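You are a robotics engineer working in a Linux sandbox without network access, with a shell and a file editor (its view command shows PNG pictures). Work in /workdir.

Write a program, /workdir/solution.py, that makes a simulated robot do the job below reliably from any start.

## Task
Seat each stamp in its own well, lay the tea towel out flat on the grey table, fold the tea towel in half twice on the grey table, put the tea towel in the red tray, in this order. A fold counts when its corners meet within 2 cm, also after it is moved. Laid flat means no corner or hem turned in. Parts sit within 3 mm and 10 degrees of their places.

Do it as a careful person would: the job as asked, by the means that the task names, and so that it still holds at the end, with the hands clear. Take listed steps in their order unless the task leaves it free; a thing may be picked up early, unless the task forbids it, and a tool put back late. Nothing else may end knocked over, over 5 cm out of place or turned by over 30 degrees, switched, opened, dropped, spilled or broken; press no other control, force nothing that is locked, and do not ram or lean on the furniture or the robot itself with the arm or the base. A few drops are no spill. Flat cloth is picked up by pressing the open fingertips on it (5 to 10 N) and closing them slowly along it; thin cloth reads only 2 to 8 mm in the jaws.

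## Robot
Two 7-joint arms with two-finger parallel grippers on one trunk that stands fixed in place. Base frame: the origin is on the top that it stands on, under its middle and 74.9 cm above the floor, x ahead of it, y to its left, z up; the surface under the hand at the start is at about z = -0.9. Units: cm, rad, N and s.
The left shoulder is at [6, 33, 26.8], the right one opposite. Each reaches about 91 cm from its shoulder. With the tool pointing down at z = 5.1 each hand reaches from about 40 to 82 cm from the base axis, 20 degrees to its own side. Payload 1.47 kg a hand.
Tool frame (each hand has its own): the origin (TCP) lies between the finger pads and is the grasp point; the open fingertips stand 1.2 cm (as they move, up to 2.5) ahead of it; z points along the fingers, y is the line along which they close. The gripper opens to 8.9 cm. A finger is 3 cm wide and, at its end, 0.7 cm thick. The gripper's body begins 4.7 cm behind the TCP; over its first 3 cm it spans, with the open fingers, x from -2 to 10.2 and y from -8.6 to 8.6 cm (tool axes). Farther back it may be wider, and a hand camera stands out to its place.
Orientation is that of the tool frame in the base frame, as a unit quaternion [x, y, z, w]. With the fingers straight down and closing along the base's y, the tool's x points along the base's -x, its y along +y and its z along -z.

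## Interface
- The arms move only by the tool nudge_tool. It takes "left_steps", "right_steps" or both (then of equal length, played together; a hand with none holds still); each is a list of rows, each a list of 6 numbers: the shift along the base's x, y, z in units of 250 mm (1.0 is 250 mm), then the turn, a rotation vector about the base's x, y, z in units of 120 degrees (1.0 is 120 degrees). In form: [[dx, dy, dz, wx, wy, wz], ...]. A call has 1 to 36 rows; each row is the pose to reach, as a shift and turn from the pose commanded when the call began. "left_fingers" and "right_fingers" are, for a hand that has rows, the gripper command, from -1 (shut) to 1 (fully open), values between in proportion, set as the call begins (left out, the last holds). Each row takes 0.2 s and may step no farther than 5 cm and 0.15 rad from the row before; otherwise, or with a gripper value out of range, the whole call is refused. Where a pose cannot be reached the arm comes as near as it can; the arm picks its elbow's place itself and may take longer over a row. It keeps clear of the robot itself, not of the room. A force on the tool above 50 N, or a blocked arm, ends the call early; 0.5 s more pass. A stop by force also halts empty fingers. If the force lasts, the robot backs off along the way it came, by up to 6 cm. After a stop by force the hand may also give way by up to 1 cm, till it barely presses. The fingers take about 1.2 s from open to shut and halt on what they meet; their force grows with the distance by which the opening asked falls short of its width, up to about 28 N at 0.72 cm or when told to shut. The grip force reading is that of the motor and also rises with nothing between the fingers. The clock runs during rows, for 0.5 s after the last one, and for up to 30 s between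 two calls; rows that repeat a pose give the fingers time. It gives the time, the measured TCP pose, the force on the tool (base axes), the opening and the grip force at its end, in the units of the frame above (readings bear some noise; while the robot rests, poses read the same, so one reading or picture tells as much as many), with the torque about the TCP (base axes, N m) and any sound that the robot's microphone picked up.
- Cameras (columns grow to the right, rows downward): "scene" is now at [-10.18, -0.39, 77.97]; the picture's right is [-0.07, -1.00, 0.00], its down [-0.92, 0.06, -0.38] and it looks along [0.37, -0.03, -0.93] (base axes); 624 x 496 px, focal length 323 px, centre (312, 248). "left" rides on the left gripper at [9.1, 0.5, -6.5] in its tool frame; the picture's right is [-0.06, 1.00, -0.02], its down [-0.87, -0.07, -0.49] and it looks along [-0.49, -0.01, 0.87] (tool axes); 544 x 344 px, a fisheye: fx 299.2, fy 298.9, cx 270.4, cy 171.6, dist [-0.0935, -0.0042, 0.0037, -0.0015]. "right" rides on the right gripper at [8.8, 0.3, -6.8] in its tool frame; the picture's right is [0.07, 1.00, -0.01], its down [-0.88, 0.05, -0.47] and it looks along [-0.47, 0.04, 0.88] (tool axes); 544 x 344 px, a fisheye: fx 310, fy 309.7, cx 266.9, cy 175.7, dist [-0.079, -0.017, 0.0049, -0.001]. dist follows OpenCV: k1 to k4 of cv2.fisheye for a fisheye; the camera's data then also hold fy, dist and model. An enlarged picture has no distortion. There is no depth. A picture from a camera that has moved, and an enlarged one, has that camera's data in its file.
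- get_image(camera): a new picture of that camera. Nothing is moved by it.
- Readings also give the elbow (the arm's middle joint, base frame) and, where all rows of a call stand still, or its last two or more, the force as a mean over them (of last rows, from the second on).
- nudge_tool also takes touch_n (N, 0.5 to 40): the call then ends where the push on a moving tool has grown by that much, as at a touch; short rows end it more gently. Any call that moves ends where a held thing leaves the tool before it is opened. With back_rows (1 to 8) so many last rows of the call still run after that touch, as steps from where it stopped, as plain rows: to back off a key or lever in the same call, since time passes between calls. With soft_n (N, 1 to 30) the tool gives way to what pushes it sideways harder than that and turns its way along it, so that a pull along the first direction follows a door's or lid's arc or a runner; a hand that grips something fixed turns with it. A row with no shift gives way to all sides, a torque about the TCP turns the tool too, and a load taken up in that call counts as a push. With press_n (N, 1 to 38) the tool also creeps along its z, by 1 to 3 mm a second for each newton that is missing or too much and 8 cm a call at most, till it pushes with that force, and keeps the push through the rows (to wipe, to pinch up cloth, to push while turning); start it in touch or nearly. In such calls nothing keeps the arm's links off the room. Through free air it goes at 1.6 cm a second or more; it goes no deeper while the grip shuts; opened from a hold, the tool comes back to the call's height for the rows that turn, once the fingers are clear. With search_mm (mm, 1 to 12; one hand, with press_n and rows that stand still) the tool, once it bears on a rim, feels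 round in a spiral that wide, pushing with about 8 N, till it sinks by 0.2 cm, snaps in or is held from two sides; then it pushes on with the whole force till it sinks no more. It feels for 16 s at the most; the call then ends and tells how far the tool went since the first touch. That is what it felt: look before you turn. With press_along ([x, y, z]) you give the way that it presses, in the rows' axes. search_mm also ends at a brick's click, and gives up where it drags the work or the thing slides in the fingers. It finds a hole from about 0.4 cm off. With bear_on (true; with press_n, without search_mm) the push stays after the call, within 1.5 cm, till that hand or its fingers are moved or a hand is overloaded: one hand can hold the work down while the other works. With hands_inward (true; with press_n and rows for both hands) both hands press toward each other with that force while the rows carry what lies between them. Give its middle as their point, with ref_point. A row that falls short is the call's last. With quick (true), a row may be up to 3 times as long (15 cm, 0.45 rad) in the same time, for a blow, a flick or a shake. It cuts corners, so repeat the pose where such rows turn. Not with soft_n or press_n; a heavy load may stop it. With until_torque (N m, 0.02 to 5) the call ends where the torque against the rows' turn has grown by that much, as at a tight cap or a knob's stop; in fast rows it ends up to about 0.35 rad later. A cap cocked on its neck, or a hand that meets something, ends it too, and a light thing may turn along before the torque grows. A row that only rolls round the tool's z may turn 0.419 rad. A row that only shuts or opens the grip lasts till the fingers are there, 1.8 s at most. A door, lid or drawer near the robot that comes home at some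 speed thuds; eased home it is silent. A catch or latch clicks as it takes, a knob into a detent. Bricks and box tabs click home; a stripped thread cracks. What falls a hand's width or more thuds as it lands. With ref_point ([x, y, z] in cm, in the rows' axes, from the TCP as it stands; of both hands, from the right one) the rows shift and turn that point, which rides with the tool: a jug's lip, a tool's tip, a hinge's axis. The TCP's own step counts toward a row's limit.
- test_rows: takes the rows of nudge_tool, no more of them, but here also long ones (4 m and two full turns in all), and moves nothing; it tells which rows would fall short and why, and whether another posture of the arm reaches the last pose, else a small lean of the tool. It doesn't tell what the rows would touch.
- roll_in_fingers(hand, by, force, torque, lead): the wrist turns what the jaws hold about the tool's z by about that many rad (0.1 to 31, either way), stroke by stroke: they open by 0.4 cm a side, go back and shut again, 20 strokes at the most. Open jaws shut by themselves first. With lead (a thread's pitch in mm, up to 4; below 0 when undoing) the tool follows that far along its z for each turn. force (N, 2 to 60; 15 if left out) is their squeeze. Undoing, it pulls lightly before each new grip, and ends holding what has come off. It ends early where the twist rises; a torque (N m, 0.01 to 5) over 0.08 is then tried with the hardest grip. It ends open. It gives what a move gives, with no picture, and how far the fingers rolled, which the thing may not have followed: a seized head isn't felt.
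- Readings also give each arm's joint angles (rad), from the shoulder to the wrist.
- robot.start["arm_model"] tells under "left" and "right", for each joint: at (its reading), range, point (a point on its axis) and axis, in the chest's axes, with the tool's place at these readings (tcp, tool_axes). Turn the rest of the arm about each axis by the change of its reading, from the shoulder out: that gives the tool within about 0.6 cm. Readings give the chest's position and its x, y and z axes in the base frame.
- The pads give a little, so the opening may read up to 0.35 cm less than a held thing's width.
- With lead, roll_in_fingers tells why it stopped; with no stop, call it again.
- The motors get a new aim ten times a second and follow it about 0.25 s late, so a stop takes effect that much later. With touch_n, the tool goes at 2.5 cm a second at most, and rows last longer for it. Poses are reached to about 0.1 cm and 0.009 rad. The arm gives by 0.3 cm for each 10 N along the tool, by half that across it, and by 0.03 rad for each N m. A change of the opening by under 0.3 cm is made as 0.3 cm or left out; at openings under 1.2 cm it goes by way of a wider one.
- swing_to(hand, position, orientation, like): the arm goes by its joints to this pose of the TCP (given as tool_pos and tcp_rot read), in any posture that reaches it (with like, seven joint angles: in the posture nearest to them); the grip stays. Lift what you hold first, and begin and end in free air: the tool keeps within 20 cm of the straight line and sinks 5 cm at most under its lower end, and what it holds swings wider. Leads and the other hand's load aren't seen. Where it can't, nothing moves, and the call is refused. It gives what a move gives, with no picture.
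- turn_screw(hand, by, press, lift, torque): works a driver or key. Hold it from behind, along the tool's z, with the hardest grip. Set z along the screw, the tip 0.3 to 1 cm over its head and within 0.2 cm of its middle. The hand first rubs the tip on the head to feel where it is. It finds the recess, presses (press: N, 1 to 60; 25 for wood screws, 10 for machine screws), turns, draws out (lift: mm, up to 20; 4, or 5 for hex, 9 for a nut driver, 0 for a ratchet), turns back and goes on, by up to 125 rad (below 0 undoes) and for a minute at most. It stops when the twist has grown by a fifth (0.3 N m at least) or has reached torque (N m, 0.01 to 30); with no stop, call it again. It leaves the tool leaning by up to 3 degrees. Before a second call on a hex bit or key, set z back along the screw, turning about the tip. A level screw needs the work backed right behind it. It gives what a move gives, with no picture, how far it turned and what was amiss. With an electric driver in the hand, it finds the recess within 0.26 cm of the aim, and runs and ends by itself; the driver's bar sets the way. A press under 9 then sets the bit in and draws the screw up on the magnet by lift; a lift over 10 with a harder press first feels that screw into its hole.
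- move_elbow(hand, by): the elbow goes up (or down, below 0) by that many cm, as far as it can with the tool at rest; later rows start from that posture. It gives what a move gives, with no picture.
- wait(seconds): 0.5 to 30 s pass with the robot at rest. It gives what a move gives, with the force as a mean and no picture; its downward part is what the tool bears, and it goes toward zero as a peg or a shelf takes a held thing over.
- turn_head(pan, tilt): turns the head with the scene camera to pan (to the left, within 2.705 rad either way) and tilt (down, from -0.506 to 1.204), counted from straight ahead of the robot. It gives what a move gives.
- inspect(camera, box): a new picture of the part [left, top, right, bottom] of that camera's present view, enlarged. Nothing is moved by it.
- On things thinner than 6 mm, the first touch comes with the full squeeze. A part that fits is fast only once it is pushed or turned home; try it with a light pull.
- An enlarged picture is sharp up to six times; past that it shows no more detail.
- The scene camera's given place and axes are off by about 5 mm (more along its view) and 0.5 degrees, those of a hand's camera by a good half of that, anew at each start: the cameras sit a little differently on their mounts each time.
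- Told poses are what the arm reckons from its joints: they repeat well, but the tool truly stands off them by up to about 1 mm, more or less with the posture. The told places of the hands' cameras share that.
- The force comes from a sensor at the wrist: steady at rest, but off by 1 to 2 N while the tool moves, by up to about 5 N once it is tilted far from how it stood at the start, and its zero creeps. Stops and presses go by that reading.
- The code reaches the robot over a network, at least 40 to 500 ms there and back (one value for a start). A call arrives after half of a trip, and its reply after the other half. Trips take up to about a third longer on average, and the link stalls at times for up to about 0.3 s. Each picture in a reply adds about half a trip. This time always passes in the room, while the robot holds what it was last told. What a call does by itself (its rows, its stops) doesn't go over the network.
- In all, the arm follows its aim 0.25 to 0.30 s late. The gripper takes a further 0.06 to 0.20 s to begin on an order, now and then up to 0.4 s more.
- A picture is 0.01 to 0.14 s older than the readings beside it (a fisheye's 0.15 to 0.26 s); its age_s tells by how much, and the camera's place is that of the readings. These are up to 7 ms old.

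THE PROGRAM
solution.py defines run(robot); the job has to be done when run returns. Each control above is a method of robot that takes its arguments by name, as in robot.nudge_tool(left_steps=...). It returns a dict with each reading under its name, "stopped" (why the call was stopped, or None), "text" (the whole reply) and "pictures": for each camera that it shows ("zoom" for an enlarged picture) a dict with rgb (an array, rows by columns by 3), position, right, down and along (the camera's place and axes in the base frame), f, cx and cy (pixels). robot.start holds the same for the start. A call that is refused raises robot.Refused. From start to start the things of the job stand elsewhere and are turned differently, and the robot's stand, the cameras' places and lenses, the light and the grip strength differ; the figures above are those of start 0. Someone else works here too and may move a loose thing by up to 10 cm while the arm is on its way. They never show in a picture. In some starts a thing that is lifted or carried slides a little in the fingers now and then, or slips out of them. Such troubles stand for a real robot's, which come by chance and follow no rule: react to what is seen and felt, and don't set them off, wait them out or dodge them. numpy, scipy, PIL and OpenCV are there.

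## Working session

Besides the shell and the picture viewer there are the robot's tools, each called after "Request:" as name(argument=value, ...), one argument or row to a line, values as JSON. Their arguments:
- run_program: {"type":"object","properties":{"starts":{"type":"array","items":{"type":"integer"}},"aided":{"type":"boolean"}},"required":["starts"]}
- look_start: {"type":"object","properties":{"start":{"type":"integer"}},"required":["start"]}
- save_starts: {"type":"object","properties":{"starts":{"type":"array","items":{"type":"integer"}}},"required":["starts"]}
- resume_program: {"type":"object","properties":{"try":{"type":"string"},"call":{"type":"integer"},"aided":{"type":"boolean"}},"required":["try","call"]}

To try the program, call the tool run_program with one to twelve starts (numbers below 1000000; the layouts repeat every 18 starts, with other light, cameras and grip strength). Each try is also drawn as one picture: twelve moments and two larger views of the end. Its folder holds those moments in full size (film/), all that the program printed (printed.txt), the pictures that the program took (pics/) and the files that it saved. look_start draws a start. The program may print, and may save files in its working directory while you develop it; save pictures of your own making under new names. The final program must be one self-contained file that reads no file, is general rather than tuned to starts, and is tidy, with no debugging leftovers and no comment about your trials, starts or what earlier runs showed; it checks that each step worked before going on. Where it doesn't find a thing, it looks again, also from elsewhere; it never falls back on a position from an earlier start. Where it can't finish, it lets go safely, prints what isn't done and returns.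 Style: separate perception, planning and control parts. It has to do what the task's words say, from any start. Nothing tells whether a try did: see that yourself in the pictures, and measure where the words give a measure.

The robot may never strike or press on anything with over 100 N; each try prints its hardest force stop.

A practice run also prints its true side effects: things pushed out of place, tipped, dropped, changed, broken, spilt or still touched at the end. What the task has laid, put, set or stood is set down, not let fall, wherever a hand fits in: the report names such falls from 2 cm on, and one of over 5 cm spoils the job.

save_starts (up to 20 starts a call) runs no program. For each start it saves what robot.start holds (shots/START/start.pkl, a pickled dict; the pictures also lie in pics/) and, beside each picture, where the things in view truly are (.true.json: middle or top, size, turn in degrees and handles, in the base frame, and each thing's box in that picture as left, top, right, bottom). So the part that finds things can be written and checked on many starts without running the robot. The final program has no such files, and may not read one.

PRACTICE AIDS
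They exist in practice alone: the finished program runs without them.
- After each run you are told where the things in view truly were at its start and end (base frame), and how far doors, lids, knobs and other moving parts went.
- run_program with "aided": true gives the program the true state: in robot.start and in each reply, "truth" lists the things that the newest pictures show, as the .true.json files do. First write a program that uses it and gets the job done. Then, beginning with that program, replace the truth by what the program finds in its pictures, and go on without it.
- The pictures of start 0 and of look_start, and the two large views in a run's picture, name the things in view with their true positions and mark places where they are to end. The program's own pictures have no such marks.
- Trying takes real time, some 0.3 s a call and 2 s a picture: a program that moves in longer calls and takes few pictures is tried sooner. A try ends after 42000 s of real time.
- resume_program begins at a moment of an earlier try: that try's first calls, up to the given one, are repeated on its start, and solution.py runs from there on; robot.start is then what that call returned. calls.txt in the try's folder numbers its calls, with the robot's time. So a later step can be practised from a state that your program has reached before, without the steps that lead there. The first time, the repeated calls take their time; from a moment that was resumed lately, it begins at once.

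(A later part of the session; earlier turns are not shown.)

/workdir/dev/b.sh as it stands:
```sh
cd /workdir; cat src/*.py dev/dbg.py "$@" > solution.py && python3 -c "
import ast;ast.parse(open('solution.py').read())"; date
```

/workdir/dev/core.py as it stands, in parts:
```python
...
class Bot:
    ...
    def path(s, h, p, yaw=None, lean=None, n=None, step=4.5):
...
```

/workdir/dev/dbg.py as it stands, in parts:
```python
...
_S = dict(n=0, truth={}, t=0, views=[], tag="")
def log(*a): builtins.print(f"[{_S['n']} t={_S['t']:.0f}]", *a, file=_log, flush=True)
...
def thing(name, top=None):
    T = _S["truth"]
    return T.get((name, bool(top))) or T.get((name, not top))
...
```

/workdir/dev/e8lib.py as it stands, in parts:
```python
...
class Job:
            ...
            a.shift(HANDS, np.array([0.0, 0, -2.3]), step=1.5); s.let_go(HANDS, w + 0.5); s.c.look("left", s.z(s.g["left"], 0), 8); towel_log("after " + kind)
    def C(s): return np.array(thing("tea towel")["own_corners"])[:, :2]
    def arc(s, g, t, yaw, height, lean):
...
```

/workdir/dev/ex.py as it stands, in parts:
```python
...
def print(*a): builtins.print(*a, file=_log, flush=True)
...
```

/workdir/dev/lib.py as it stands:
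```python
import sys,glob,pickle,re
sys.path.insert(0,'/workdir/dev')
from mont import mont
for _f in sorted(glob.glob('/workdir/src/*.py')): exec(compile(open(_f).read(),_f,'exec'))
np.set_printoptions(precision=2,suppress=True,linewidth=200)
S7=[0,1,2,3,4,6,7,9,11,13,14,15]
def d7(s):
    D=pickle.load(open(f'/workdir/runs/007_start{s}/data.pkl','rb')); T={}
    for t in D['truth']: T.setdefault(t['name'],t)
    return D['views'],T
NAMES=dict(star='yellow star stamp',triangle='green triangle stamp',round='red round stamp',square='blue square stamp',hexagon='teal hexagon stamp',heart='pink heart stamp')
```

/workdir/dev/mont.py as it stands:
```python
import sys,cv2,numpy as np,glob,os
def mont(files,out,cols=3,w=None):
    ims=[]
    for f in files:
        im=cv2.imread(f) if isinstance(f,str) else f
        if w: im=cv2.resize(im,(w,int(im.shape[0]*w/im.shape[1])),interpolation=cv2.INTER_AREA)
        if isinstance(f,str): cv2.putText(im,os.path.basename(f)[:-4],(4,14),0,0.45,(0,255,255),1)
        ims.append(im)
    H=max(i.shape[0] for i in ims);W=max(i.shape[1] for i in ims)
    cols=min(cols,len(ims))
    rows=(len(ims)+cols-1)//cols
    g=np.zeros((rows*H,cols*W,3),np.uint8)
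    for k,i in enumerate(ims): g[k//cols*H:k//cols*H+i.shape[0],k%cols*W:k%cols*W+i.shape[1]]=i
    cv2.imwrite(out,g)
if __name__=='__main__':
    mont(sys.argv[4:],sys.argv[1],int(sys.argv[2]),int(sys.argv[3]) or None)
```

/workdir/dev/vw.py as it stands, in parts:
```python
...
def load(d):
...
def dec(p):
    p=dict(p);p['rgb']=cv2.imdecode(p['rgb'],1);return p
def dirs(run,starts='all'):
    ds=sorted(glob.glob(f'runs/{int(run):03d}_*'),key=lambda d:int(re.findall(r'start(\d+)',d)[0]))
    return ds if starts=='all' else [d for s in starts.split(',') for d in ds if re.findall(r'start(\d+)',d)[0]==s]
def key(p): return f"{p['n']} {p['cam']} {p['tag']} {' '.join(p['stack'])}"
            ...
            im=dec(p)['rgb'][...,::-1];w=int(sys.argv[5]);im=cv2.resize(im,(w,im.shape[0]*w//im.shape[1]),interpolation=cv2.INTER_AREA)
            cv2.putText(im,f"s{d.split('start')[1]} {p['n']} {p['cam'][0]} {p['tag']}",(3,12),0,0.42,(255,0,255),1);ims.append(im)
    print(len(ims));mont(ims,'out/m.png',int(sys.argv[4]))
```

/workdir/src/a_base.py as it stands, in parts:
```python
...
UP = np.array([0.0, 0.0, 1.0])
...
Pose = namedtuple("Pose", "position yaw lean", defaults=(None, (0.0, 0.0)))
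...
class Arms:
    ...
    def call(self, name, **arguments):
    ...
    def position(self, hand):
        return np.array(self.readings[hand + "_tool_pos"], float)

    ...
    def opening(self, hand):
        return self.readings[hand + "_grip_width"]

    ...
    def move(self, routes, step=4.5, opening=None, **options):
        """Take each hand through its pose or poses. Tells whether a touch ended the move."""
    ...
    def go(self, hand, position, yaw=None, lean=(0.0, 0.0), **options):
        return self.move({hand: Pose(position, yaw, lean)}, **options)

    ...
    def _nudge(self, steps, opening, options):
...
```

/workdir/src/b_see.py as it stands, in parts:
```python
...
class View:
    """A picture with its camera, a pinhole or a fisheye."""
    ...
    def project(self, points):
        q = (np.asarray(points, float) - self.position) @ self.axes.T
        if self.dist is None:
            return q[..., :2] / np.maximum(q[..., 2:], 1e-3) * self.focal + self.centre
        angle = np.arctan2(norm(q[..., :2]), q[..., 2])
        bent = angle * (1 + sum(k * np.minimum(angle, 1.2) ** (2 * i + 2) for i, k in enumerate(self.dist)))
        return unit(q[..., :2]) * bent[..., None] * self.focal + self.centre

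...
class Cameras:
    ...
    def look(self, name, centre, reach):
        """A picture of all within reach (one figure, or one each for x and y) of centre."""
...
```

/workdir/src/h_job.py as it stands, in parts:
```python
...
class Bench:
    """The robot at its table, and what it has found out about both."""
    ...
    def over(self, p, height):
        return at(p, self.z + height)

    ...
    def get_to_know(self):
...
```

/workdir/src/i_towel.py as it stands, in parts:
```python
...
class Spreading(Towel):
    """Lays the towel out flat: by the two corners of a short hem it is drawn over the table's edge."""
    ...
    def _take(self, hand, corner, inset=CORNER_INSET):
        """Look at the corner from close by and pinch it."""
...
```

View /workdir/out/m.png

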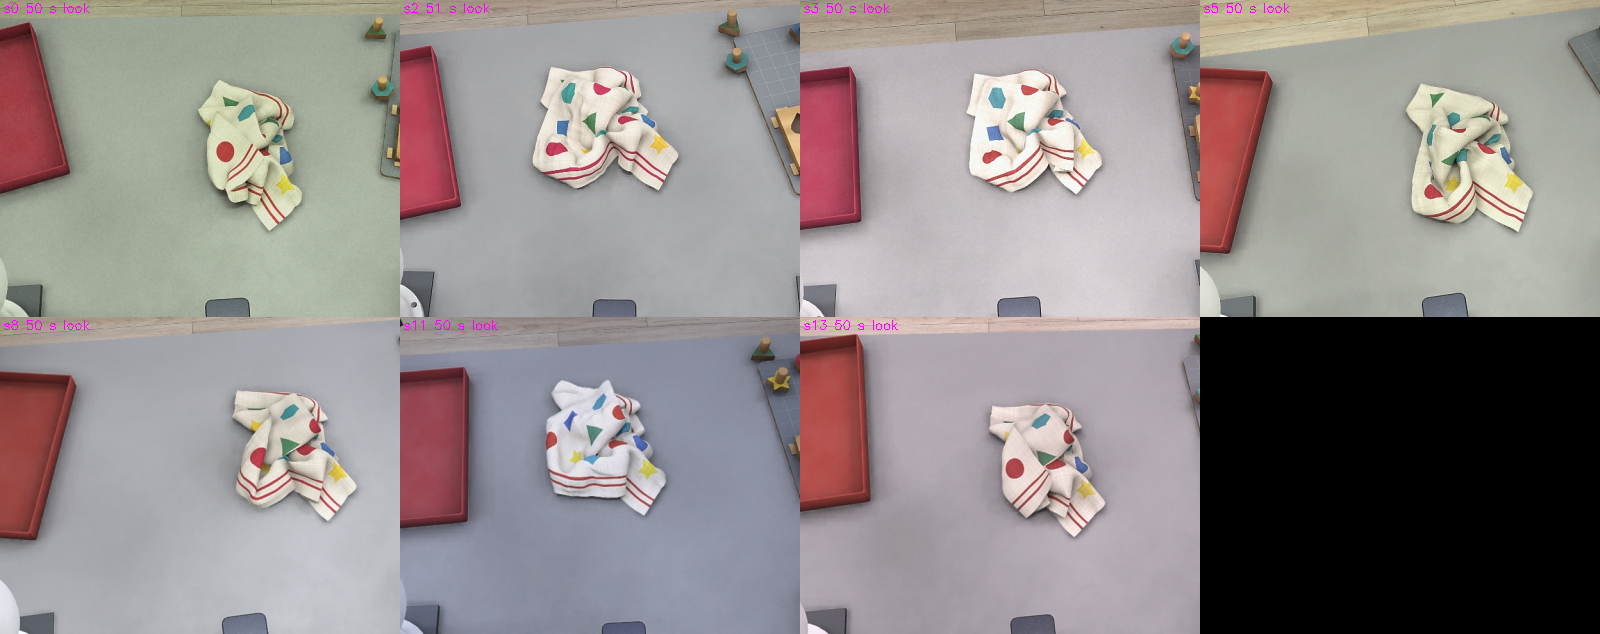

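```bash
cd /workdir && for s in 8 13; do echo == $s; grep "TRUE" runs/021_start$s/log.txt | tail -5 | cut -c1-220; done; python3 dev/vw.py 21 8,13 "." 5 380 -9: >/dev/null; python3 - <<'E'
import sys; sys.path.insert(0,'dev')
import vw,cv2
from mont import mont
ims=[]
for d in vw.dirs(21,'8,13'):
    V=vw.load(d); M=[p for p in V if p['tag']=='measure' and p['cam']=='right']
    for p in M[-3:]+V[-3:-2]+V[-1:]:
        im=vw.dec(p)['rgb'][...,::-1]; ims.append(cv2.resize(im,(390,390*im.shape[0]//im.shape[1]),interpolation=cv2.INTER_AREA))
mont(ims,'out/m.png',5)
E
```

```text
== 8
[313 t=537]   TRUE  [[14.6, 14.9, -0.1], [57.5, 13.0, -0.1], [57.0, -17.3, 0.1], [13.9, -15.1, 0.5]] 0.95 1.0 d01 d32 d03 d12 d02 d13 [42.9, 43.2, 30.0, 30.3, 53.2, 51.9]
[322 t=553]   TRUE  [[14.6, 14.9, -0.1], [57.5, 13.0, -0.1], [57.0, -17.3, 0.1], [13.9, -15.1, 0.5]] 0.95 1.0 d01 d32 d03 d12 d02 d13 [42.9, 43.2, 30.0, 30.3, 53.2, 51.9]
[340 t=591]   TRUE  [[54.3, -7.1, 0.6], [53.5, -6.7, 0.8], [23.8, -8.5, 0.6], [24.1, -7.8, -0.1]] 0.48 1.8 d01 d32 d03 d12 d02 d13 [0.9, 1.0, 30.2, 29.8, 30.5, 29.4]
[358 t=629]   TRUE  [[43.1, -16.5, 1.0], [42.8, -15.8, 1.0], [40.4, -16.7, 0.2], [43.1, -15.0, 0.1]] 0.26 2.7 d01 d32 d03 d12 d02 d13 [0.8, 3.2, 1.7, 2.7, 2.8, 1.2]
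[386 t=677]   TRUE end [[53.4, 26.0, 1.4], [52.5, 26.0, 1.3], [53.8, 23.8, 0.6], [52.5, 26.4, 0.3]] 0.25 3.4 d01 d32 d03 d12 d02 d13 [0.9, 2.9, 1.5, 2.6, 2.4, 1.1]
== 13
[267 t=477]   TRUE  [[15.3, 15.8, -0.6], [56.1, 12.4, -0.6], [54.8, -18.5, 0.0], [12.8, -13.5, 0.7]] 0.93 0.9 d01 d32 d03 d12 d02 d13 [40.9, 42.3, 29.4, 30.9, 52.3, 50.5]
[288 t=514]   TRUE  [[14.5, 15.2, -0.6], [56.0, 12.7, -0.6], [54.5, -18.4, 0.0], [13.5, -15.1, -0.5]] 0.96 0.3 d01 d32 d03 d12 d02 d13 [41.6, 41.1, 30.3, 31.1, 52.2, 50.8]
[306 t=551]   TRUE  [[54.0, -7.2, -0.3], [52.9, -8.5, -0.6], [21.8, -8.3, 0.0], [24.3, -7.3, -0.6]] 0.5 0.8 d01 d32 d03 d12 d02 d13 [1.7, 2.8, 29.7, 31.1, 32.2, 28.6]
[324 t=593]   TRUE  [[43.6, -15.8, -0.4], [41.9, -17.0, -0.6], [41.8, -16.2, -0.6], [42.5, -15.0, -0.4]] 0.25 1.7 d01 d32 d03 d12 d02 d13 [2.1, 1.4, 1.4, 0.8, 1.9, 2.1]
[352 t=643]   TRUE end [[49.6, 31.1, 0.3], [51.3, 30.3, -0.2], [53.4, 27.5, -0.2], [50.4, 26.7, -0.1]] 0.21 3.5 d01 d32 d03 d12 d02 d13 [1.9, 3.1, 4.5, 3.5, 5.3, 3.7]
```

View /workdir/out/m.png

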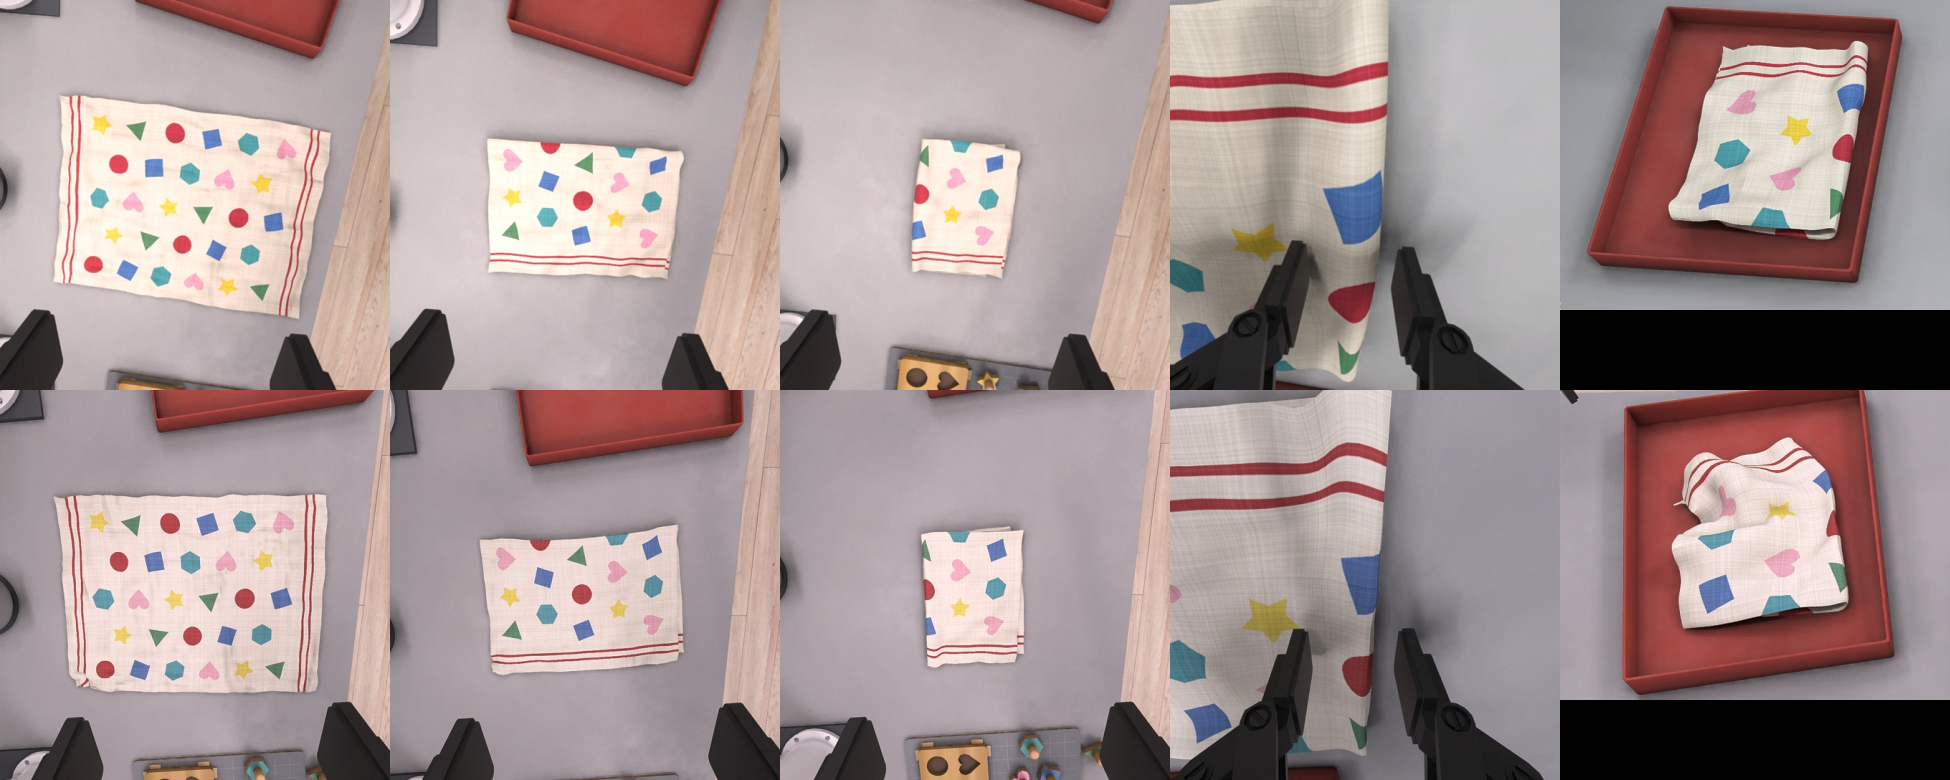

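```bash
cd /workdir
cat > dev/ov.py <<'E'
"""ov.py RUN starts regex cols width [pick]: like vw.py, with the true corners drawn"""
import sys; sys.path.insert(0,'dev')
from lib import *
import vw
ims=[]
for d in vw.dirs(sys.argv[1],sys.argv[2]):
    V=[p for p in vw.load(d) if re.search(sys.argv[3],vw.key(p))]
    if len(sys.argv)>6:
        s=sys.argv[6]; V=V[slice(*[int(x) if x else None for x in s.split(':')])] if ':' in s else [V[int(i)] for i in s.split(',') if -len(V)<=int(i)<len(V)]
    for p in V:
        v=View(vw.dec(p)); im=v.rgb[...,::-1]; w=int(sys.argv[5]); k=w/im.shape[1]
        im=cv2.resize(im,(w,int(im.shape[0]*k)),interpolation=cv2.INTER_AREA)
        t=p['truth'].get('tea towel')
        if t:
            for i,q in enumerate(v.project(np.array(t['own_corners']))*k):
                if np.abs(q).max()<3000:
                    q=tuple(int(a) for a in q); cv2.circle(im,q,2,(0,0,0),-1); cv2.putText(im,str(i),(q[0]+3,q[1]-3),0,0.45,(0,0,0),1)
        cv2.putText(im,f"s{d.split('start')[1]} {p['n']} {p['cam'][0]} {p['tag']}",(3,12),0,0.42,(255,0,255),1);ims.append(im)
print(len(ims));mont(ims,'out/m.png',int(sys.argv[4]))
E
python3 dev/ov.py 21 all "scene look" 6 320 1:3; sed -n 1,200p dev/e8lib.py | grep -n "def " | head -40; grep -n -A14 "def kite\|def crown" dev/e8lib.py | cut -c1-260
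```

```text
14
3:    def __init__(s, robot):
6:    def z(s, p, h): return at(p, s.zt + h)
7:    def park(s, hands=HANDS):
9:    def scene(s):
11:    def towel(s, tag):
16:    def refine(s, h, c):
22:    def posture(s, h):
26:    def close(s, hands, w, note=""):
40:    def take(s, h, c):
49:    def held(s, hands=HANDS):
51:    def pair(s, x, h, span, inward, lean=0.0):
53:    def route(s, *pairs, **k): return s.a.move({h: [p[h] for p in pairs] for h in HANDS}, **k)
54:    def stretch(s, x, h, inward, most, lean=0.0):
63:    def let_go(s, hands, w=5):
65:    def flatten(s):
94:    def far_pinch(s, kind, w):
103:    def study(s):
109:    def C(s): return np.array(thing("tea towel")["own_corners"])[:, :2]
110:    def arc(s, g, t, yaw, height, lean):
116:    def fold1(s):
131:    def fold2(s):
140:    def room(s):
147:    def close(s, hands, w, note="", press=10, lift=2.5):
156:    def smooth_off(s, hands, w=7, press=5):
158:    def pics(s, tag, hands=HANDS, r=8):
162:def begin(robot):
170:def pull(s, p, yaw, by=1.5, press=4, w=1.5, lean=None):
176:def bil(C, u, v): return (C[0] * (1 - v) + C[3] * v) * (1 - u) + (C[1] * (1 - v) + C[2] * v) * u
```

View /workdir/out/m.png

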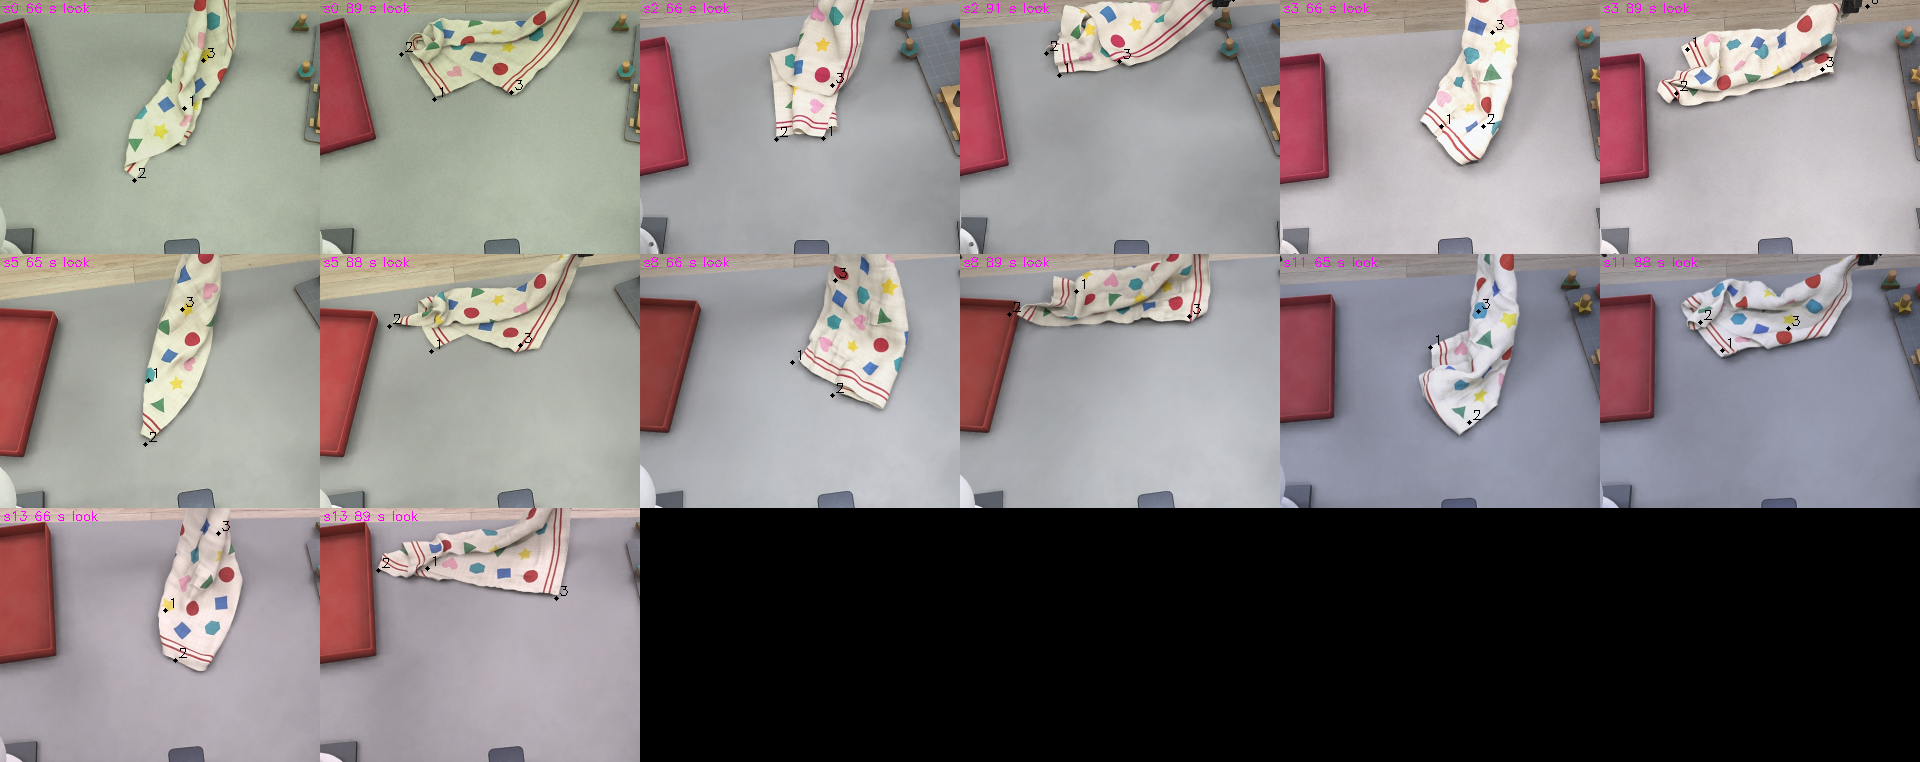

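```bash
cd /workdir && grep -h "STOP\|SETBACK" runs/021_start5/log.txt | cut -c1-150 | head -12; grep -h -A3 "truth\|slip" runs/021_start5/printed.txt | head; ls runs/021_start5
cat > dev/e15.py <<'E'
def air(b, hand, tag, pic=True):
    a = b.arms; _S["tag"] = tag
    b.cameras.look("left", a.position(hand) - 27 * UP, 30); t = thing("tea towel"); C = np.array(t["own_corners"])
    log(tag, "depth of 1,2,3", (a.position(hand)[2] - C[1:, 2]).round(1), "xy", (C[1:, :2] - a.position(hand)[:2]).round(1).tolist(), a.opening(hand))
def shake(a, hands, v, pattern, times):
    rows = [np.r_[np.array(v, float) * k / 25, 0, 0, 0] for k in list(pattern) * times + [0] * 6]
    return a._nudge({h: np.array(rows) for h in hands}, None, dict(quick=True))
def run(robot):
    b = Bench(robot); b.get_to_know(); sp = Spreading(b); a = b.arms
    o, cs = sp.look(); c = max(cs, key=lambda c: min(c.score, .88) - .001 * c.tip[0]); sp._take("right", c)
    a.move({"right": [Pose(b.over((30, -3), 25)), Pose(b.over((35, -3), 56), -0.5)]}, step=4)
    a.go("left", b.over((40, 36), 26), 0.0 - np.pi / 2 + 0.01, (0, -1.1))
    b.cameras.look = lambda name, c, r: a.call("inspect", camera=name, box=[100, 0, 444, 344])
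    air(b, "right", "hang")
    S = dict(A=((7, 0, 0), (1, -1), 8), B=((7, 0, 0), (1, 1, -1, -1), 4), C=((0, 0, -14), (1, 0), 6), D=((14, 0, 0), (1, 0, -1, 0), 3), E=((7, 0, 0), (1, 0, -1), 6))
    k = int(abs(robot.start["left_tool_pos"][0]) * 100) % 4
    for name in ("ABD", "EBD", "BAD", "CDA")[k]:
        log(shake(a, ["right"], *S[name])); a.call("wait", seconds=1); air(b, "right", name)
E
sh dev/b.sh dev/e13.py dev/e15.py
```

```text
[118 t=189] SETBACK no short hem was found ['run', 'run', '_take_short_hem']
[212 t=350] SETBACK this is not a short hem ['run', 'g', '_stretch']
[239 t=401] SETBACK no short hem was found ['run', 'run', '_take_short_hem']
[318 t=540] SETBACK no short hem was found ['run', 'run', '_take_short_hem']
[334 t=562] SETBACK the corner has moved ['run', '_take_short_hem', '_take']
[345 t=576] SETBACK the corner has moved ['run', '_take_short_hem', '_take']
[351 t=584] SETBACK the towel does not lie flat ['<module>', 'run', 'run']
calls.txt
film
film.png
log.txt
moves.pkl
pics
printed.txt
solution.py
views.pkl
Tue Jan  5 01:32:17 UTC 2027
```

Request:
run_program(
  starts=[2,3,8,11,13,1,4,6],
  aided=true,
)

```text
start 2: the program ran to its end; ended at 60 s after 40 calls; force stops 0; side effects: tea towel is still touched; picture: runs/022_start2/film.png
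truly, at the start (base frame, cm): yellow star stamp middle [49.7, -34.0, 2.2], turned 21.0 degrees; green triangle stamp middle [58.6, -19.7, 1.9], turned 123.0 degrees; red round stamp middle [49.4, -40.4, 2.2], turned -21.0 degrees; blue square stamp middle [57.6, -31.6, 2.2], turned -57.0 degrees; teal hexagon stamp middle [51.3, -19.8, 1.9], turned -162.0 degrees; pink heart stamp middle [59.4, -39.6, 2.2], turned 71.0 degrees; tea towel middle [39.2, 2.0, 1.4], its own corners [[27.4, -6.5, -0.3], [43.1, -2.3, -0.3], [45.6, 11.1, -0.3], [32.5, 9.3, -0.1]], 27% lying open; grey table top [21.4, 0.0, -0.4], turned -84.0 degrees; red tray top [35.9, 33.0, 0.0], turned -75.0 degrees; wooden stamp holder middle [37.9, -35.3, 0.9], turned 105.0 degrees; grey project board middle [44.7, -33.5, 0.1], turned 105.0 degrees; red tray middle [35.9, 33.0, 1.0], turned 105.0 degrees
truly, at the end (base frame, cm): yellow star stamp middle [49.7, -34.0, 2.2], turned 21.0 degrees; green triangle stamp middle [58.6, -19.7, 1.9], turned 123.0 degrees; red round stamp middle [49.4, -40.4, 2.2], turned -21.0 degrees; blue square stamp middle [57.6, -31.6, 2.2], turned -57.0 degrees; teal hexagon stamp middle [51.3, -19.8, 1.9], turned -162.0 degrees; pink heart stamp middle [59.4, -39.6, 2.2], turned 71.0 degrees; tea towel middle [46.3, -3.8, 30.3], its own corners [[40.4, -1.7, 54.7], [44.1, -12.5, 16.6], [49.9, 1.9, 6.2], [45.3, -10.6, 29.6]], 10% lying open; grey table top [21.4, 0.0, -0.4], turned -84.0 degrees; red tray top [35.9, 33.0, 0.0], turned -75.0 degrees; red tray middle [35.9, 33.0, 1.0], turned 105.0 degrees

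start 3: the program ran to its end; ended at 70 s after 39 calls; force stops 0; side effects: tea towel is still touched; picture: runs/022_start3/film.png
truly, at the start (base frame, cm): yellow star stamp middle [42.0, -31.4, 2.3], turned 24.0 degrees; green triangle stamp middle [45.5, -36.9, 2.3], turned -91.0 degrees; red round stamp middle [42.4, -50.4, 2.0], turned -88.0 degrees; blue square stamp middle [41.7, -42.7, 2.3], turned 169.0 degrees; teal hexagon stamp middle [51.8, -30.4, 2.3], turned -17.0 degrees; pink heart stamp middle [49.0, -47.4, 2.3], turned 177.0 degrees; tea towel middle [38.0, -3.7, 1.7], its own corners [[25.7, -9.8, -0.1], [41.3, -8.3, -0.1], [44.9, 5.1, -0.1], [31.4, 1.8, 0.3]], 26% lying open; grey table top [17.4, -5.0, -0.2], turned -89.0 degrees; red tray top [36.5, 29.9, 0.2], turned -86.0 degrees; grey project board middle [38.0, -38.6, 0.3], turned 89.0 degrees; wooden stamp holder middle [31.7, -38.5, 1.3], turned 89.0 degrees; red tray middle [36.5, 29.9, 1.3], turned 94.0 degrees
truly, at the end (base frame, cm): yellow star stamp middle [42.0, -31.4, 2.3], turned 24.0 degrees; green triangle stamp middle [45.5, -36.9, 2.3], turned -91.0 degrees; red round stamp middle [42.4, -50.4, 2.0], turned -88.0 degrees; blue square stamp middle [41.7, -42.7, 2.3], turned 169.0 degrees; teal hexagon stamp middle [51.8, -30.4, 2.3], turned -17.0 degrees; pink heart stamp middle [49.0, -47.4, 2.3], turned 177.0 degrees; tea towel middle [46.6, -3.3, 32.9], its own corners [[42.1, -2.5, 55.9], [46.2, -7.9, 16.1], [41.7, -1.2, 9.2], [49.8, -5.3, 37.8]], 10% lying open; grey table top [17.4, -5.0, -0.2], turned -89.0 degrees; red tray top [36.5, 29.9, 0.2], turned -86.0 degrees; red tray middle [36.5, 29.9, 1.3], turned 94.0 degrees;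 dauber middle [42.8, 68.6, 2.5], turned -89.0 degrees

start 8: the program ran to its end; ended at 67 s after 39 calls; force stops 0; side effects: tea towel is still touched; picture: runs/022_start8/film.png
truly, at the start (base frame, cm): yellow star stamp middle [42.7, -35.4, 2.4], turned 15.0 degrees; green triangle stamp middle [50.7, -36.9, 2.4], turned -59.0 degrees; red round stamp middle [40.7, -50.2, 2.4], turned 71.0 degrees; blue square stamp middle [52.8, -48.7, 2.4], turned -66.0 degrees; teal hexagon stamp middle [52.9, -41.2, 2.4], turned -31.0 degrees; pink heart stamp middle [42.9, -42.4, 2.4], turned 65.0 degrees; tea towel middle [35.5, -10.5, 1.9], its own corners [[22.3, -14.1, -0.1], [34.6, -16.2, 0.0], [44.3, -2.9, -0.1], [31.0, -3.8, 0.0]], 21% lying open; grey table top [21.2, -6.4, -0.2], turned -93.0 degrees; red tray top [42.2, 23.5, 0.2], turned -103.0 degrees; wooden stamp holder middle [32.5, -41.5, 1.5], turned 87.0 degrees; grey project board middle [39.6, -41.9, 0.3], turned 87.0 degrees; red tray middle [42.2, 23.5, 1.2], turned 77.0 degrees
truly, at the end (base frame, cm): yellow star stamp middle [42.7, -35.4, 2.4], turned 15.0 degrees; green triangle stamp middle [50.7, -36.9, 2.4], turned -59.0 degrees; red round stamp middle [40.7, -50.2, 2.4], turned 71.0 degrees; blue square stamp middle [52.8, -48.7, 2.4], turned -66.0 degrees; teal hexagon stamp middle [52.9, -41.2, 2.4], turned -31.0 degrees; pink heart stamp middle [42.9, -42.4, 2.4], turned 65.0 degrees; tea towel middle [46.2, -3.3, 33.8], its own corners [[40.9, -1.5, 53.8], [47.4, -11.5, 18.9], [42.6, -1.7, 10.5], [44.4, -11.9, 37.7]], 11% lying open; grey table top [21.2, -6.4, -0.2], turned -93.0 degrees; red tray top [42.2, 23.5, 0.2], turned -103.0 degrees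; red tray middle [42.2, 23.5, 1.2], turned 77.0 degrees; dauber middle [52.4, 64.9, 2.5], turned -93.0 degrees; caddy middle [37.6, 68.7, 1.4], turned 87.0 degrees; paint middle [51.8, 71.9, 2.2], turned 87.0 degrees

start 11: the program ran to its end; ended at 67 s after 39 calls; force stops 0; side effects: tea towel is still touched; picture: runs/022_start11/film.png
truly, at the start (base frame, cm): yellow star stamp middle [49.7, -28.1, 1.8], turned -87.0 degrees; green triangle stamp middle [57.1, -26.5, 1.2], turned -95.0 degrees; red round stamp middle [53.4, -33.3, 1.8], turned -140.0 degrees; blue square stamp middle [58.0, -39.8, 1.5], turned -6.0 degrees; teal hexagon stamp middle [45.0, -46.0, 1.8], turned -116.0 degrees; pink heart stamp middle [52.8, -46.5, 1.8], turned -138.0 degrees; tea towel middle [40.4, 1.9, 1.1], its own corners [[26.6, -3.9, -0.8], [42.4, -3.5, -0.8], [48.3, 9.5, -0.8], [38.3, 7.2, -0.8]], 24% lying open; grey table top [21.0, -2.4, -0.9], turned -89.0 degrees; red tray top [40.6, 27.5, -0.5], turned -88.0 degrees; grey project board middle [40.6, -37.6, -0.4], turned 97.0 degrees; wooden stamp holder middle [33.3, -38.5, 0.7], turned 97.0 degrees; red tray middle [40.6, 27.5, 0.6], turned 92.0 degrees
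truly, at the end (base frame, cm): yellow star stamp middle [49.7, -28.1, 1.8], turned -87.0 degrees; green triangle stamp middle [57.1, -26.5, 1.2], turned -95.0 degrees; red round stamp middle [53.4, -33.3, 1.8], turned -140.0 degrees; blue square stamp middle [58.0, -39.8, 1.5], turned -6.0 degrees; teal hexagon stamp middle [45.0, -46.0, 1.8], turned -116.0 degrees; pink heart stamp middle [52.8, -46.5, 1.8], turned -138.0 degrees; tea towel middle [45.9, -3.9, 31.6], its own corners [[39.6, -1.4, 52.7], [43.2, -12.9, 19.1], [50.1, 1.6, 8.3], [42.8, -10.9, 30.0]], 10% lying open; grey table top [21.0, -2.4, -0.9], turned -89.0 degrees; red tray top [40.6, 27.5, -0.5], turned -88.0 degrees; red tray middle [40.6, 27.5, 0.6], turned 92.0 degrees; dauber middle [47.0, 70.9, 1.8], turned -89.0 degrees

start 13: the program ran to its end; ended at 65 s after 39 calls; force stops 0; side effects: tea towel is still touched; picture: runs/022_start13/film.png
truly, at the start (base frame, cm): yellow star stamp middle [49.1, -45.7, 1.8], turned 59.0 degrees; green triangle stamp middle [54.9, -34.2, 1.2], turned 81.0 degrees; red round stamp middle [42.9, -51.0, 1.6], turned -143.0 degrees; blue square stamp middle [47.1, -37.9, 1.8], turned 73.0 degrees; teal hexagon stamp middle [44.0, -32.3, 1.8], turned 153.0 degrees; pink heart stamp middle [41.0, -39.6, 1.8], turned 49.0 degrees; tea towel middle [35.1, -4.3, 1.5], its own corners [[21.5, -7.3, -0.6], [34.2, -10.3, -0.6], [43.0, 4.0, -0.6], [28.8, -4.9, 4.6]], 20% lying open; grey table top [21.9, -3.3, -0.7], turned -95.0 degrees; red tray top [45.7, 23.0, -0.3], turned -87.0 degrees; wooden stamp holder middle [30.4, -40.1, 0.6], turned 90.0 degrees; grey project board middle [37.4, -40.1, -0.2], turned 90.0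 degrees; red tray middle [45.7, 23.0, 0.8], turned 93.0 degrees
truly, at the end (base frame, cm): yellow star stamp middle [49.1, -45.7, 1.8], turned 59.0 degrees; green triangle stamp middle [54.9, -34.2, 1.2], turned 81.0 degrees; red round stamp middle [42.9, -51.0, 1.6], turned -143.0 degrees; blue square stamp middle [47.1, -37.9, 1.8], turned 73.0 degrees; teal hexagon stamp middle [44.0, -32.3, 1.8], turned 153.0 degrees; pink heart stamp middle [41.0, -39.6, 1.8], turned 49.0 degrees; tea towel middle [45.1, -3.8, 31.4], its own corners [[39.9, -1.5, 53.3], [41.9, -7.9, 15.2], [42.6, -3.9, 6.8], [42.0, -0.9, 32.9]], 6% lying open; grey table top [21.9, -3.3, -0.7], turned -95.0 degrees; red tray top [45.7, 23.0, -0.3], turned -87.0 degrees; red tray middle [45.7, 23.0, 0.8], turned 93.0 degrees; dauber middle [54.8, 67.3, 1.8], turned -95.0 degrees; caddy middle [40.1, 71.5, 1.1], turned 85.0 degrees

start 1: the program ran to its end; ended at 61 s after 39 calls; force stops 0; side effects: tea towel is still touched; picture: runs/022_start1/film.png
truly, at the start (base frame, cm): yellow star stamp middle [42.1, -38.3, 2.0], turned 102.0 degrees; green triangle stamp middle [56.6, -28.7, 1.4], turned -71.0 degrees; red round stamp middle [44.3, -45.3, 2.0], turned 54.0 degrees; blue square stamp middle [47.6, -29.3, 2.0], turned 0.0 degrees; teal hexagon stamp middle [41.4, -30.6, 2.0], turned 18.0 degrees; pink heart stamp middle [54.4, -41.9, 2.0], turned 113.0 degrees; tea towel middle [36.3, 5.9, 1.3], its own corners [[22.9, 2.3, -0.5], [39.0, 1.6, -0.5], [46.1, 12.9, -0.5], [31.4, 5.8, 3.9]], 23% lying open; grey table top [19.7, -2.9, -0.6], turned -90.0 degrees; red tray top [38.5, 32.2, -0.2], turned -90.0 degrees; wooden stamp holder middle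 [32.7, -39.7, 1.1], turned 102.0 degrees; grey project board middle [39.2, -38.3, -0.1], turned 102.0 degrees; red tray middle [38.5, 32.2, 0.8], turned 90.0 degrees
truly, at the end (base frame, cm): yellow star stamp middle [42.1, -38.3, 2.0], turned 102.0 degrees; green triangle stamp middle [56.6, -28.7, 1.4], turned -71.0 degrees; red round stamp middle [44.3, -45.3, 2.0], turned 54.0 degrees; blue square stamp middle [47.6, -29.3, 2.0], turned 0.0 degrees; teal hexagon stamp middle [41.4, -30.6, 2.0], turned 18.0 degrees; pink heart stamp middle [54.4, -41.9, 2.0], turned 113.0 degrees; tea towel middle [45.9, -2.7, 35.2], its own corners [[39.8, -1.3, 53.0], [43.6, -6.0, 18.9], [43.0, -1.4, 11.1], [41.3, -5.6, 35.4]], 8% lying open; grey table top [19.7, -2.9, -0.6], turned -90.0 degrees; red tray top [38.5, 32.2, -0.2], turned -90.0 degrees; red tray middle [38.5, 32.2, 0.8], turned 90.0 degrees; dauber middle [46.3, 70.2, 1.7], turned -90.0 degrees

start 4: the program ran to its end; ended at 81 s after 39 calls; force stops 0; side effects: tea towel is still touched; picture: runs/022_start4/film.png
truly, at the start (base frame, cm): yellow star stamp middle [41.8, -48.9, 1.9], turned 172.0 degrees; green triangle stamp middle [41.2, -27.4, 2.3], turned 42.0 degrees; red round stamp middle [43.4, -41.4, 2.3], turned -165.0 degrees; blue square stamp middle [54.6, -38.5, 2.3], turned -65.0 degrees; teal hexagon stamp middle [54.2, -28.6, 2.3], turned -143.0 degrees; pink heart stamp middle [55.2, -47.7, 1.7], turned -115.0 degrees; tea towel middle [38.8, -6.3, 1.9], its own corners [[24.3, -9.8, 0.0], [41.5, -11.2, 0.0], [48.3, 0.5, 0.0], [35.0, -0.5, 0.1]], 23% lying open; grey table top [22.4, -1.8, -0.1], turned -94.0 degrees; red tray top [41.0, 23.9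, 0.3], turned -87.0 degrees; wooden stamp holder middle [32.8, -37.4, 1.2], turned 94.0 degrees; grey project board middle [40.0, -36.9, 0.4], turned 94.0 degrees; red tray middle [41.0, 23.9, 1.4], turned 93.0 degrees
truly, at the end (base frame, cm): yellow star stamp middle [41.8, -48.9, 1.9], turned 172.0 degrees; green triangle stamp middle [41.2, -27.4, 2.3], turned 42.0 degrees; red round stamp middle [43.4, -41.4, 2.3], turned -165.0 degrees; blue square stamp middle [54.6, -38.5, 2.3], turned -65.0 degrees; teal hexagon stamp middle [54.2, -28.6, 2.3], turned -143.0 degrees; pink heart stamp middle [55.2, -47.7, 1.7], turned -115.0 degrees; tea towel middle [46.8, -4.9, 31.8], its own corners [[41.3, -1.6, 55.6], [43.5, -6.8, 18.7], [49.6, -1.2, 7.4], [44.2, -3.7, 28.4]], 8% lying open; grey table top [22.4, -1.8, -0.1], turned -94.0 degrees; red tray top [41.0, 23.9, 0.3], turned -87.0 degrees; red tray middle [41.0, 23.9, 1.4], turned 93.0 degrees; dauber middle [54.2, 69.2, 2.5], turned -94.0 degrees; caddy middle [39.4, 73.2, 1.6], turned 86.0 degrees

start 6: the program ran to its end; ended at 79 s after 39 calls; force stops 0; side effects: tea towel is still touched; picture: runs/022_start6/film.png
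truly, at the start (base frame, cm): yellow star stamp middle [47.5, -40.0, 1.9], turned -80.0 degrees; green triangle stamp middle [55.0, -26.3, 1.3], turned 37.0 degrees; red round stamp middle [44.9, -45.6, 1.9], turned 6.0 degrees; blue square stamp middle [44.5, -35.4, 1.9], turned -171.0 degrees; teal hexagon stamp middle [42.0, -25.0, 1.3], turned -167.0 degrees; pink heart stamp middle [54.6, -47.6, 1.3], turned -46.0 degrees; tea towel middle [36.6, 2.1, 1.5], its own corners [[22.9, -2.1, -0.5], [39.3, -3.5, -0.5], [46.2, 9.2, -0.5], [30.8, 5.6, -0.5]], 24% lying open; grey table top [21.7, -0.2, -0.6], turned -93.0 degrees; red tray top [41.6, 27.7, -0.2], turned -78.0 degrees; wooden stamp holder middle [33.4, -35.4, 1.1], turned 80.0 degrees; grey project board middle [39.9, -36.3, 0.0], turned 80.0 degrees; red tray middle [41.6, 27.7, 0.9], turned 102.0 degrees
truly, at the end (base frame, cm): yellow star stamp middle [47.5, -40.0, 1.9], turned -80.0 degrees; green triangle stamp middle [55.0, -26.3, 1.3], turned 37.0 degrees; red round stamp middle [44.9, -45.6, 1.9], turned 6.0 degrees; blue square stamp middle [44.5, -35.4, 1.9], turned -171.0 degrees; teal hexagon stamp middle [42.0, -25.0, 1.3], turned -167.0 degrees; pink heart stamp middle [54.6, -47.6, 1.3], turned -46.0 degrees; tea towel middle [45.7, -3.4, 33.2], its own corners [[40.4, -1.9, 54.5], [48.0, -5.3, 15.4], [45.0, -1.6, 8.6], [41.4, 0.8, 36.0]], 6% lying open; grey table top [21.7, -0.2, -0.6], turned -93.0 degrees; red tray top [41.6, 27.7, -0.2], turned -78.0 degrees; red tray middle [41.6, 27.7, 0.9], turned 102.0 degrees; dauber middle [52.3, 71.4, 2.1], turned -93.0 degrees
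```

```bash
cd /workdir; for s in 1 2 3 4 6 8 11 13; do echo == $s; grep "depth\|STOP" runs/022_start$s/log.txt | sed 's/depth of 1,2,3//; s/xy.*]]//' | cut -c1-120 | tr '\n' ' '; echo; done; python3 dev/ov.py 22 all "left" 12 160
```

```text
== 1
[30 t=44] hang  [36.1 44.1 19.9]  0.41 [33 t=54] C  [36.6 44.2 20.2]  0.41 [36 t=58] D  [36.4 44.4 20. ]  0.41 [39 t=61] A  [36.5 44.3 20. ]  0.41 
== 2
[31 t=45] hang  [38.4 49.2 26.1]  0.25 [34 t=54] C  [38.8 49.3 25.8]  0.25 [37 t=57] D  [38.7 49.4 25.9]  0.25 [40 t=60] A  [38.8 49.3 25.9]  0.25 
== 3
[30 t=44] hang  [38.9 45.3 17.9]  0.27 [33 t=53] B  [38.8 45.5 17.9]  0.27 [36 t=66] A  [39.5 46.5 18.1]  0.27 [39 t=70] D  [39.5 46.4 17.8]  0.27 
== 4
[30 t=53] hang  [36.6 47.7 26.9]  0.23 [33 t=65] A  [37.  48.6 27.4]  0.23 [36 t=75] B  [36.8 48.4 27.5]  0.23 [39 t=80] D  [37.  48.4 27.4]  0.23 
== 6
[30 t=50] hang  [39.2 46.5 19.2]  0.28 [33 t=62] E  [40.  46.8 19.4]  0.28 [36 t=74] B  [40.1 46.8 19.5]  0.28 [39 t=78] D  [40.1 46.9 19.4]  0.28 
== 8
[30 t=44] hang  [35.6 44.4 18.5]  0.36 [33 t=53] E  [37.2 45.2 17.9]  0.4 [36 t=62] B  [36.9 45.1 17.8]  0.4 [39 t=66] D  [37.2 45.5 18.5]  0.4 
== 11
[30 t=48] hang  [35.7 46.7 25.1]  0.23 [33 t=58] C  [35.8 46.6 24.9]  0.23 [36 t=64] D  [35.8 46.6 24.9]  0.23 [39 t=67] A  [35.9 46.7 25. ]  0.23 
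== 13
[30 t=48] hang  [39.9 48.6 22.3]  0.33 [33 t=57] C  [40.  48.4 22.3]  0.33 [36 t=61] D  [39.9 48.3 22.2]  0.33 [39 t=64] A  [40.  48.4 22.3]  0.33 
40
```

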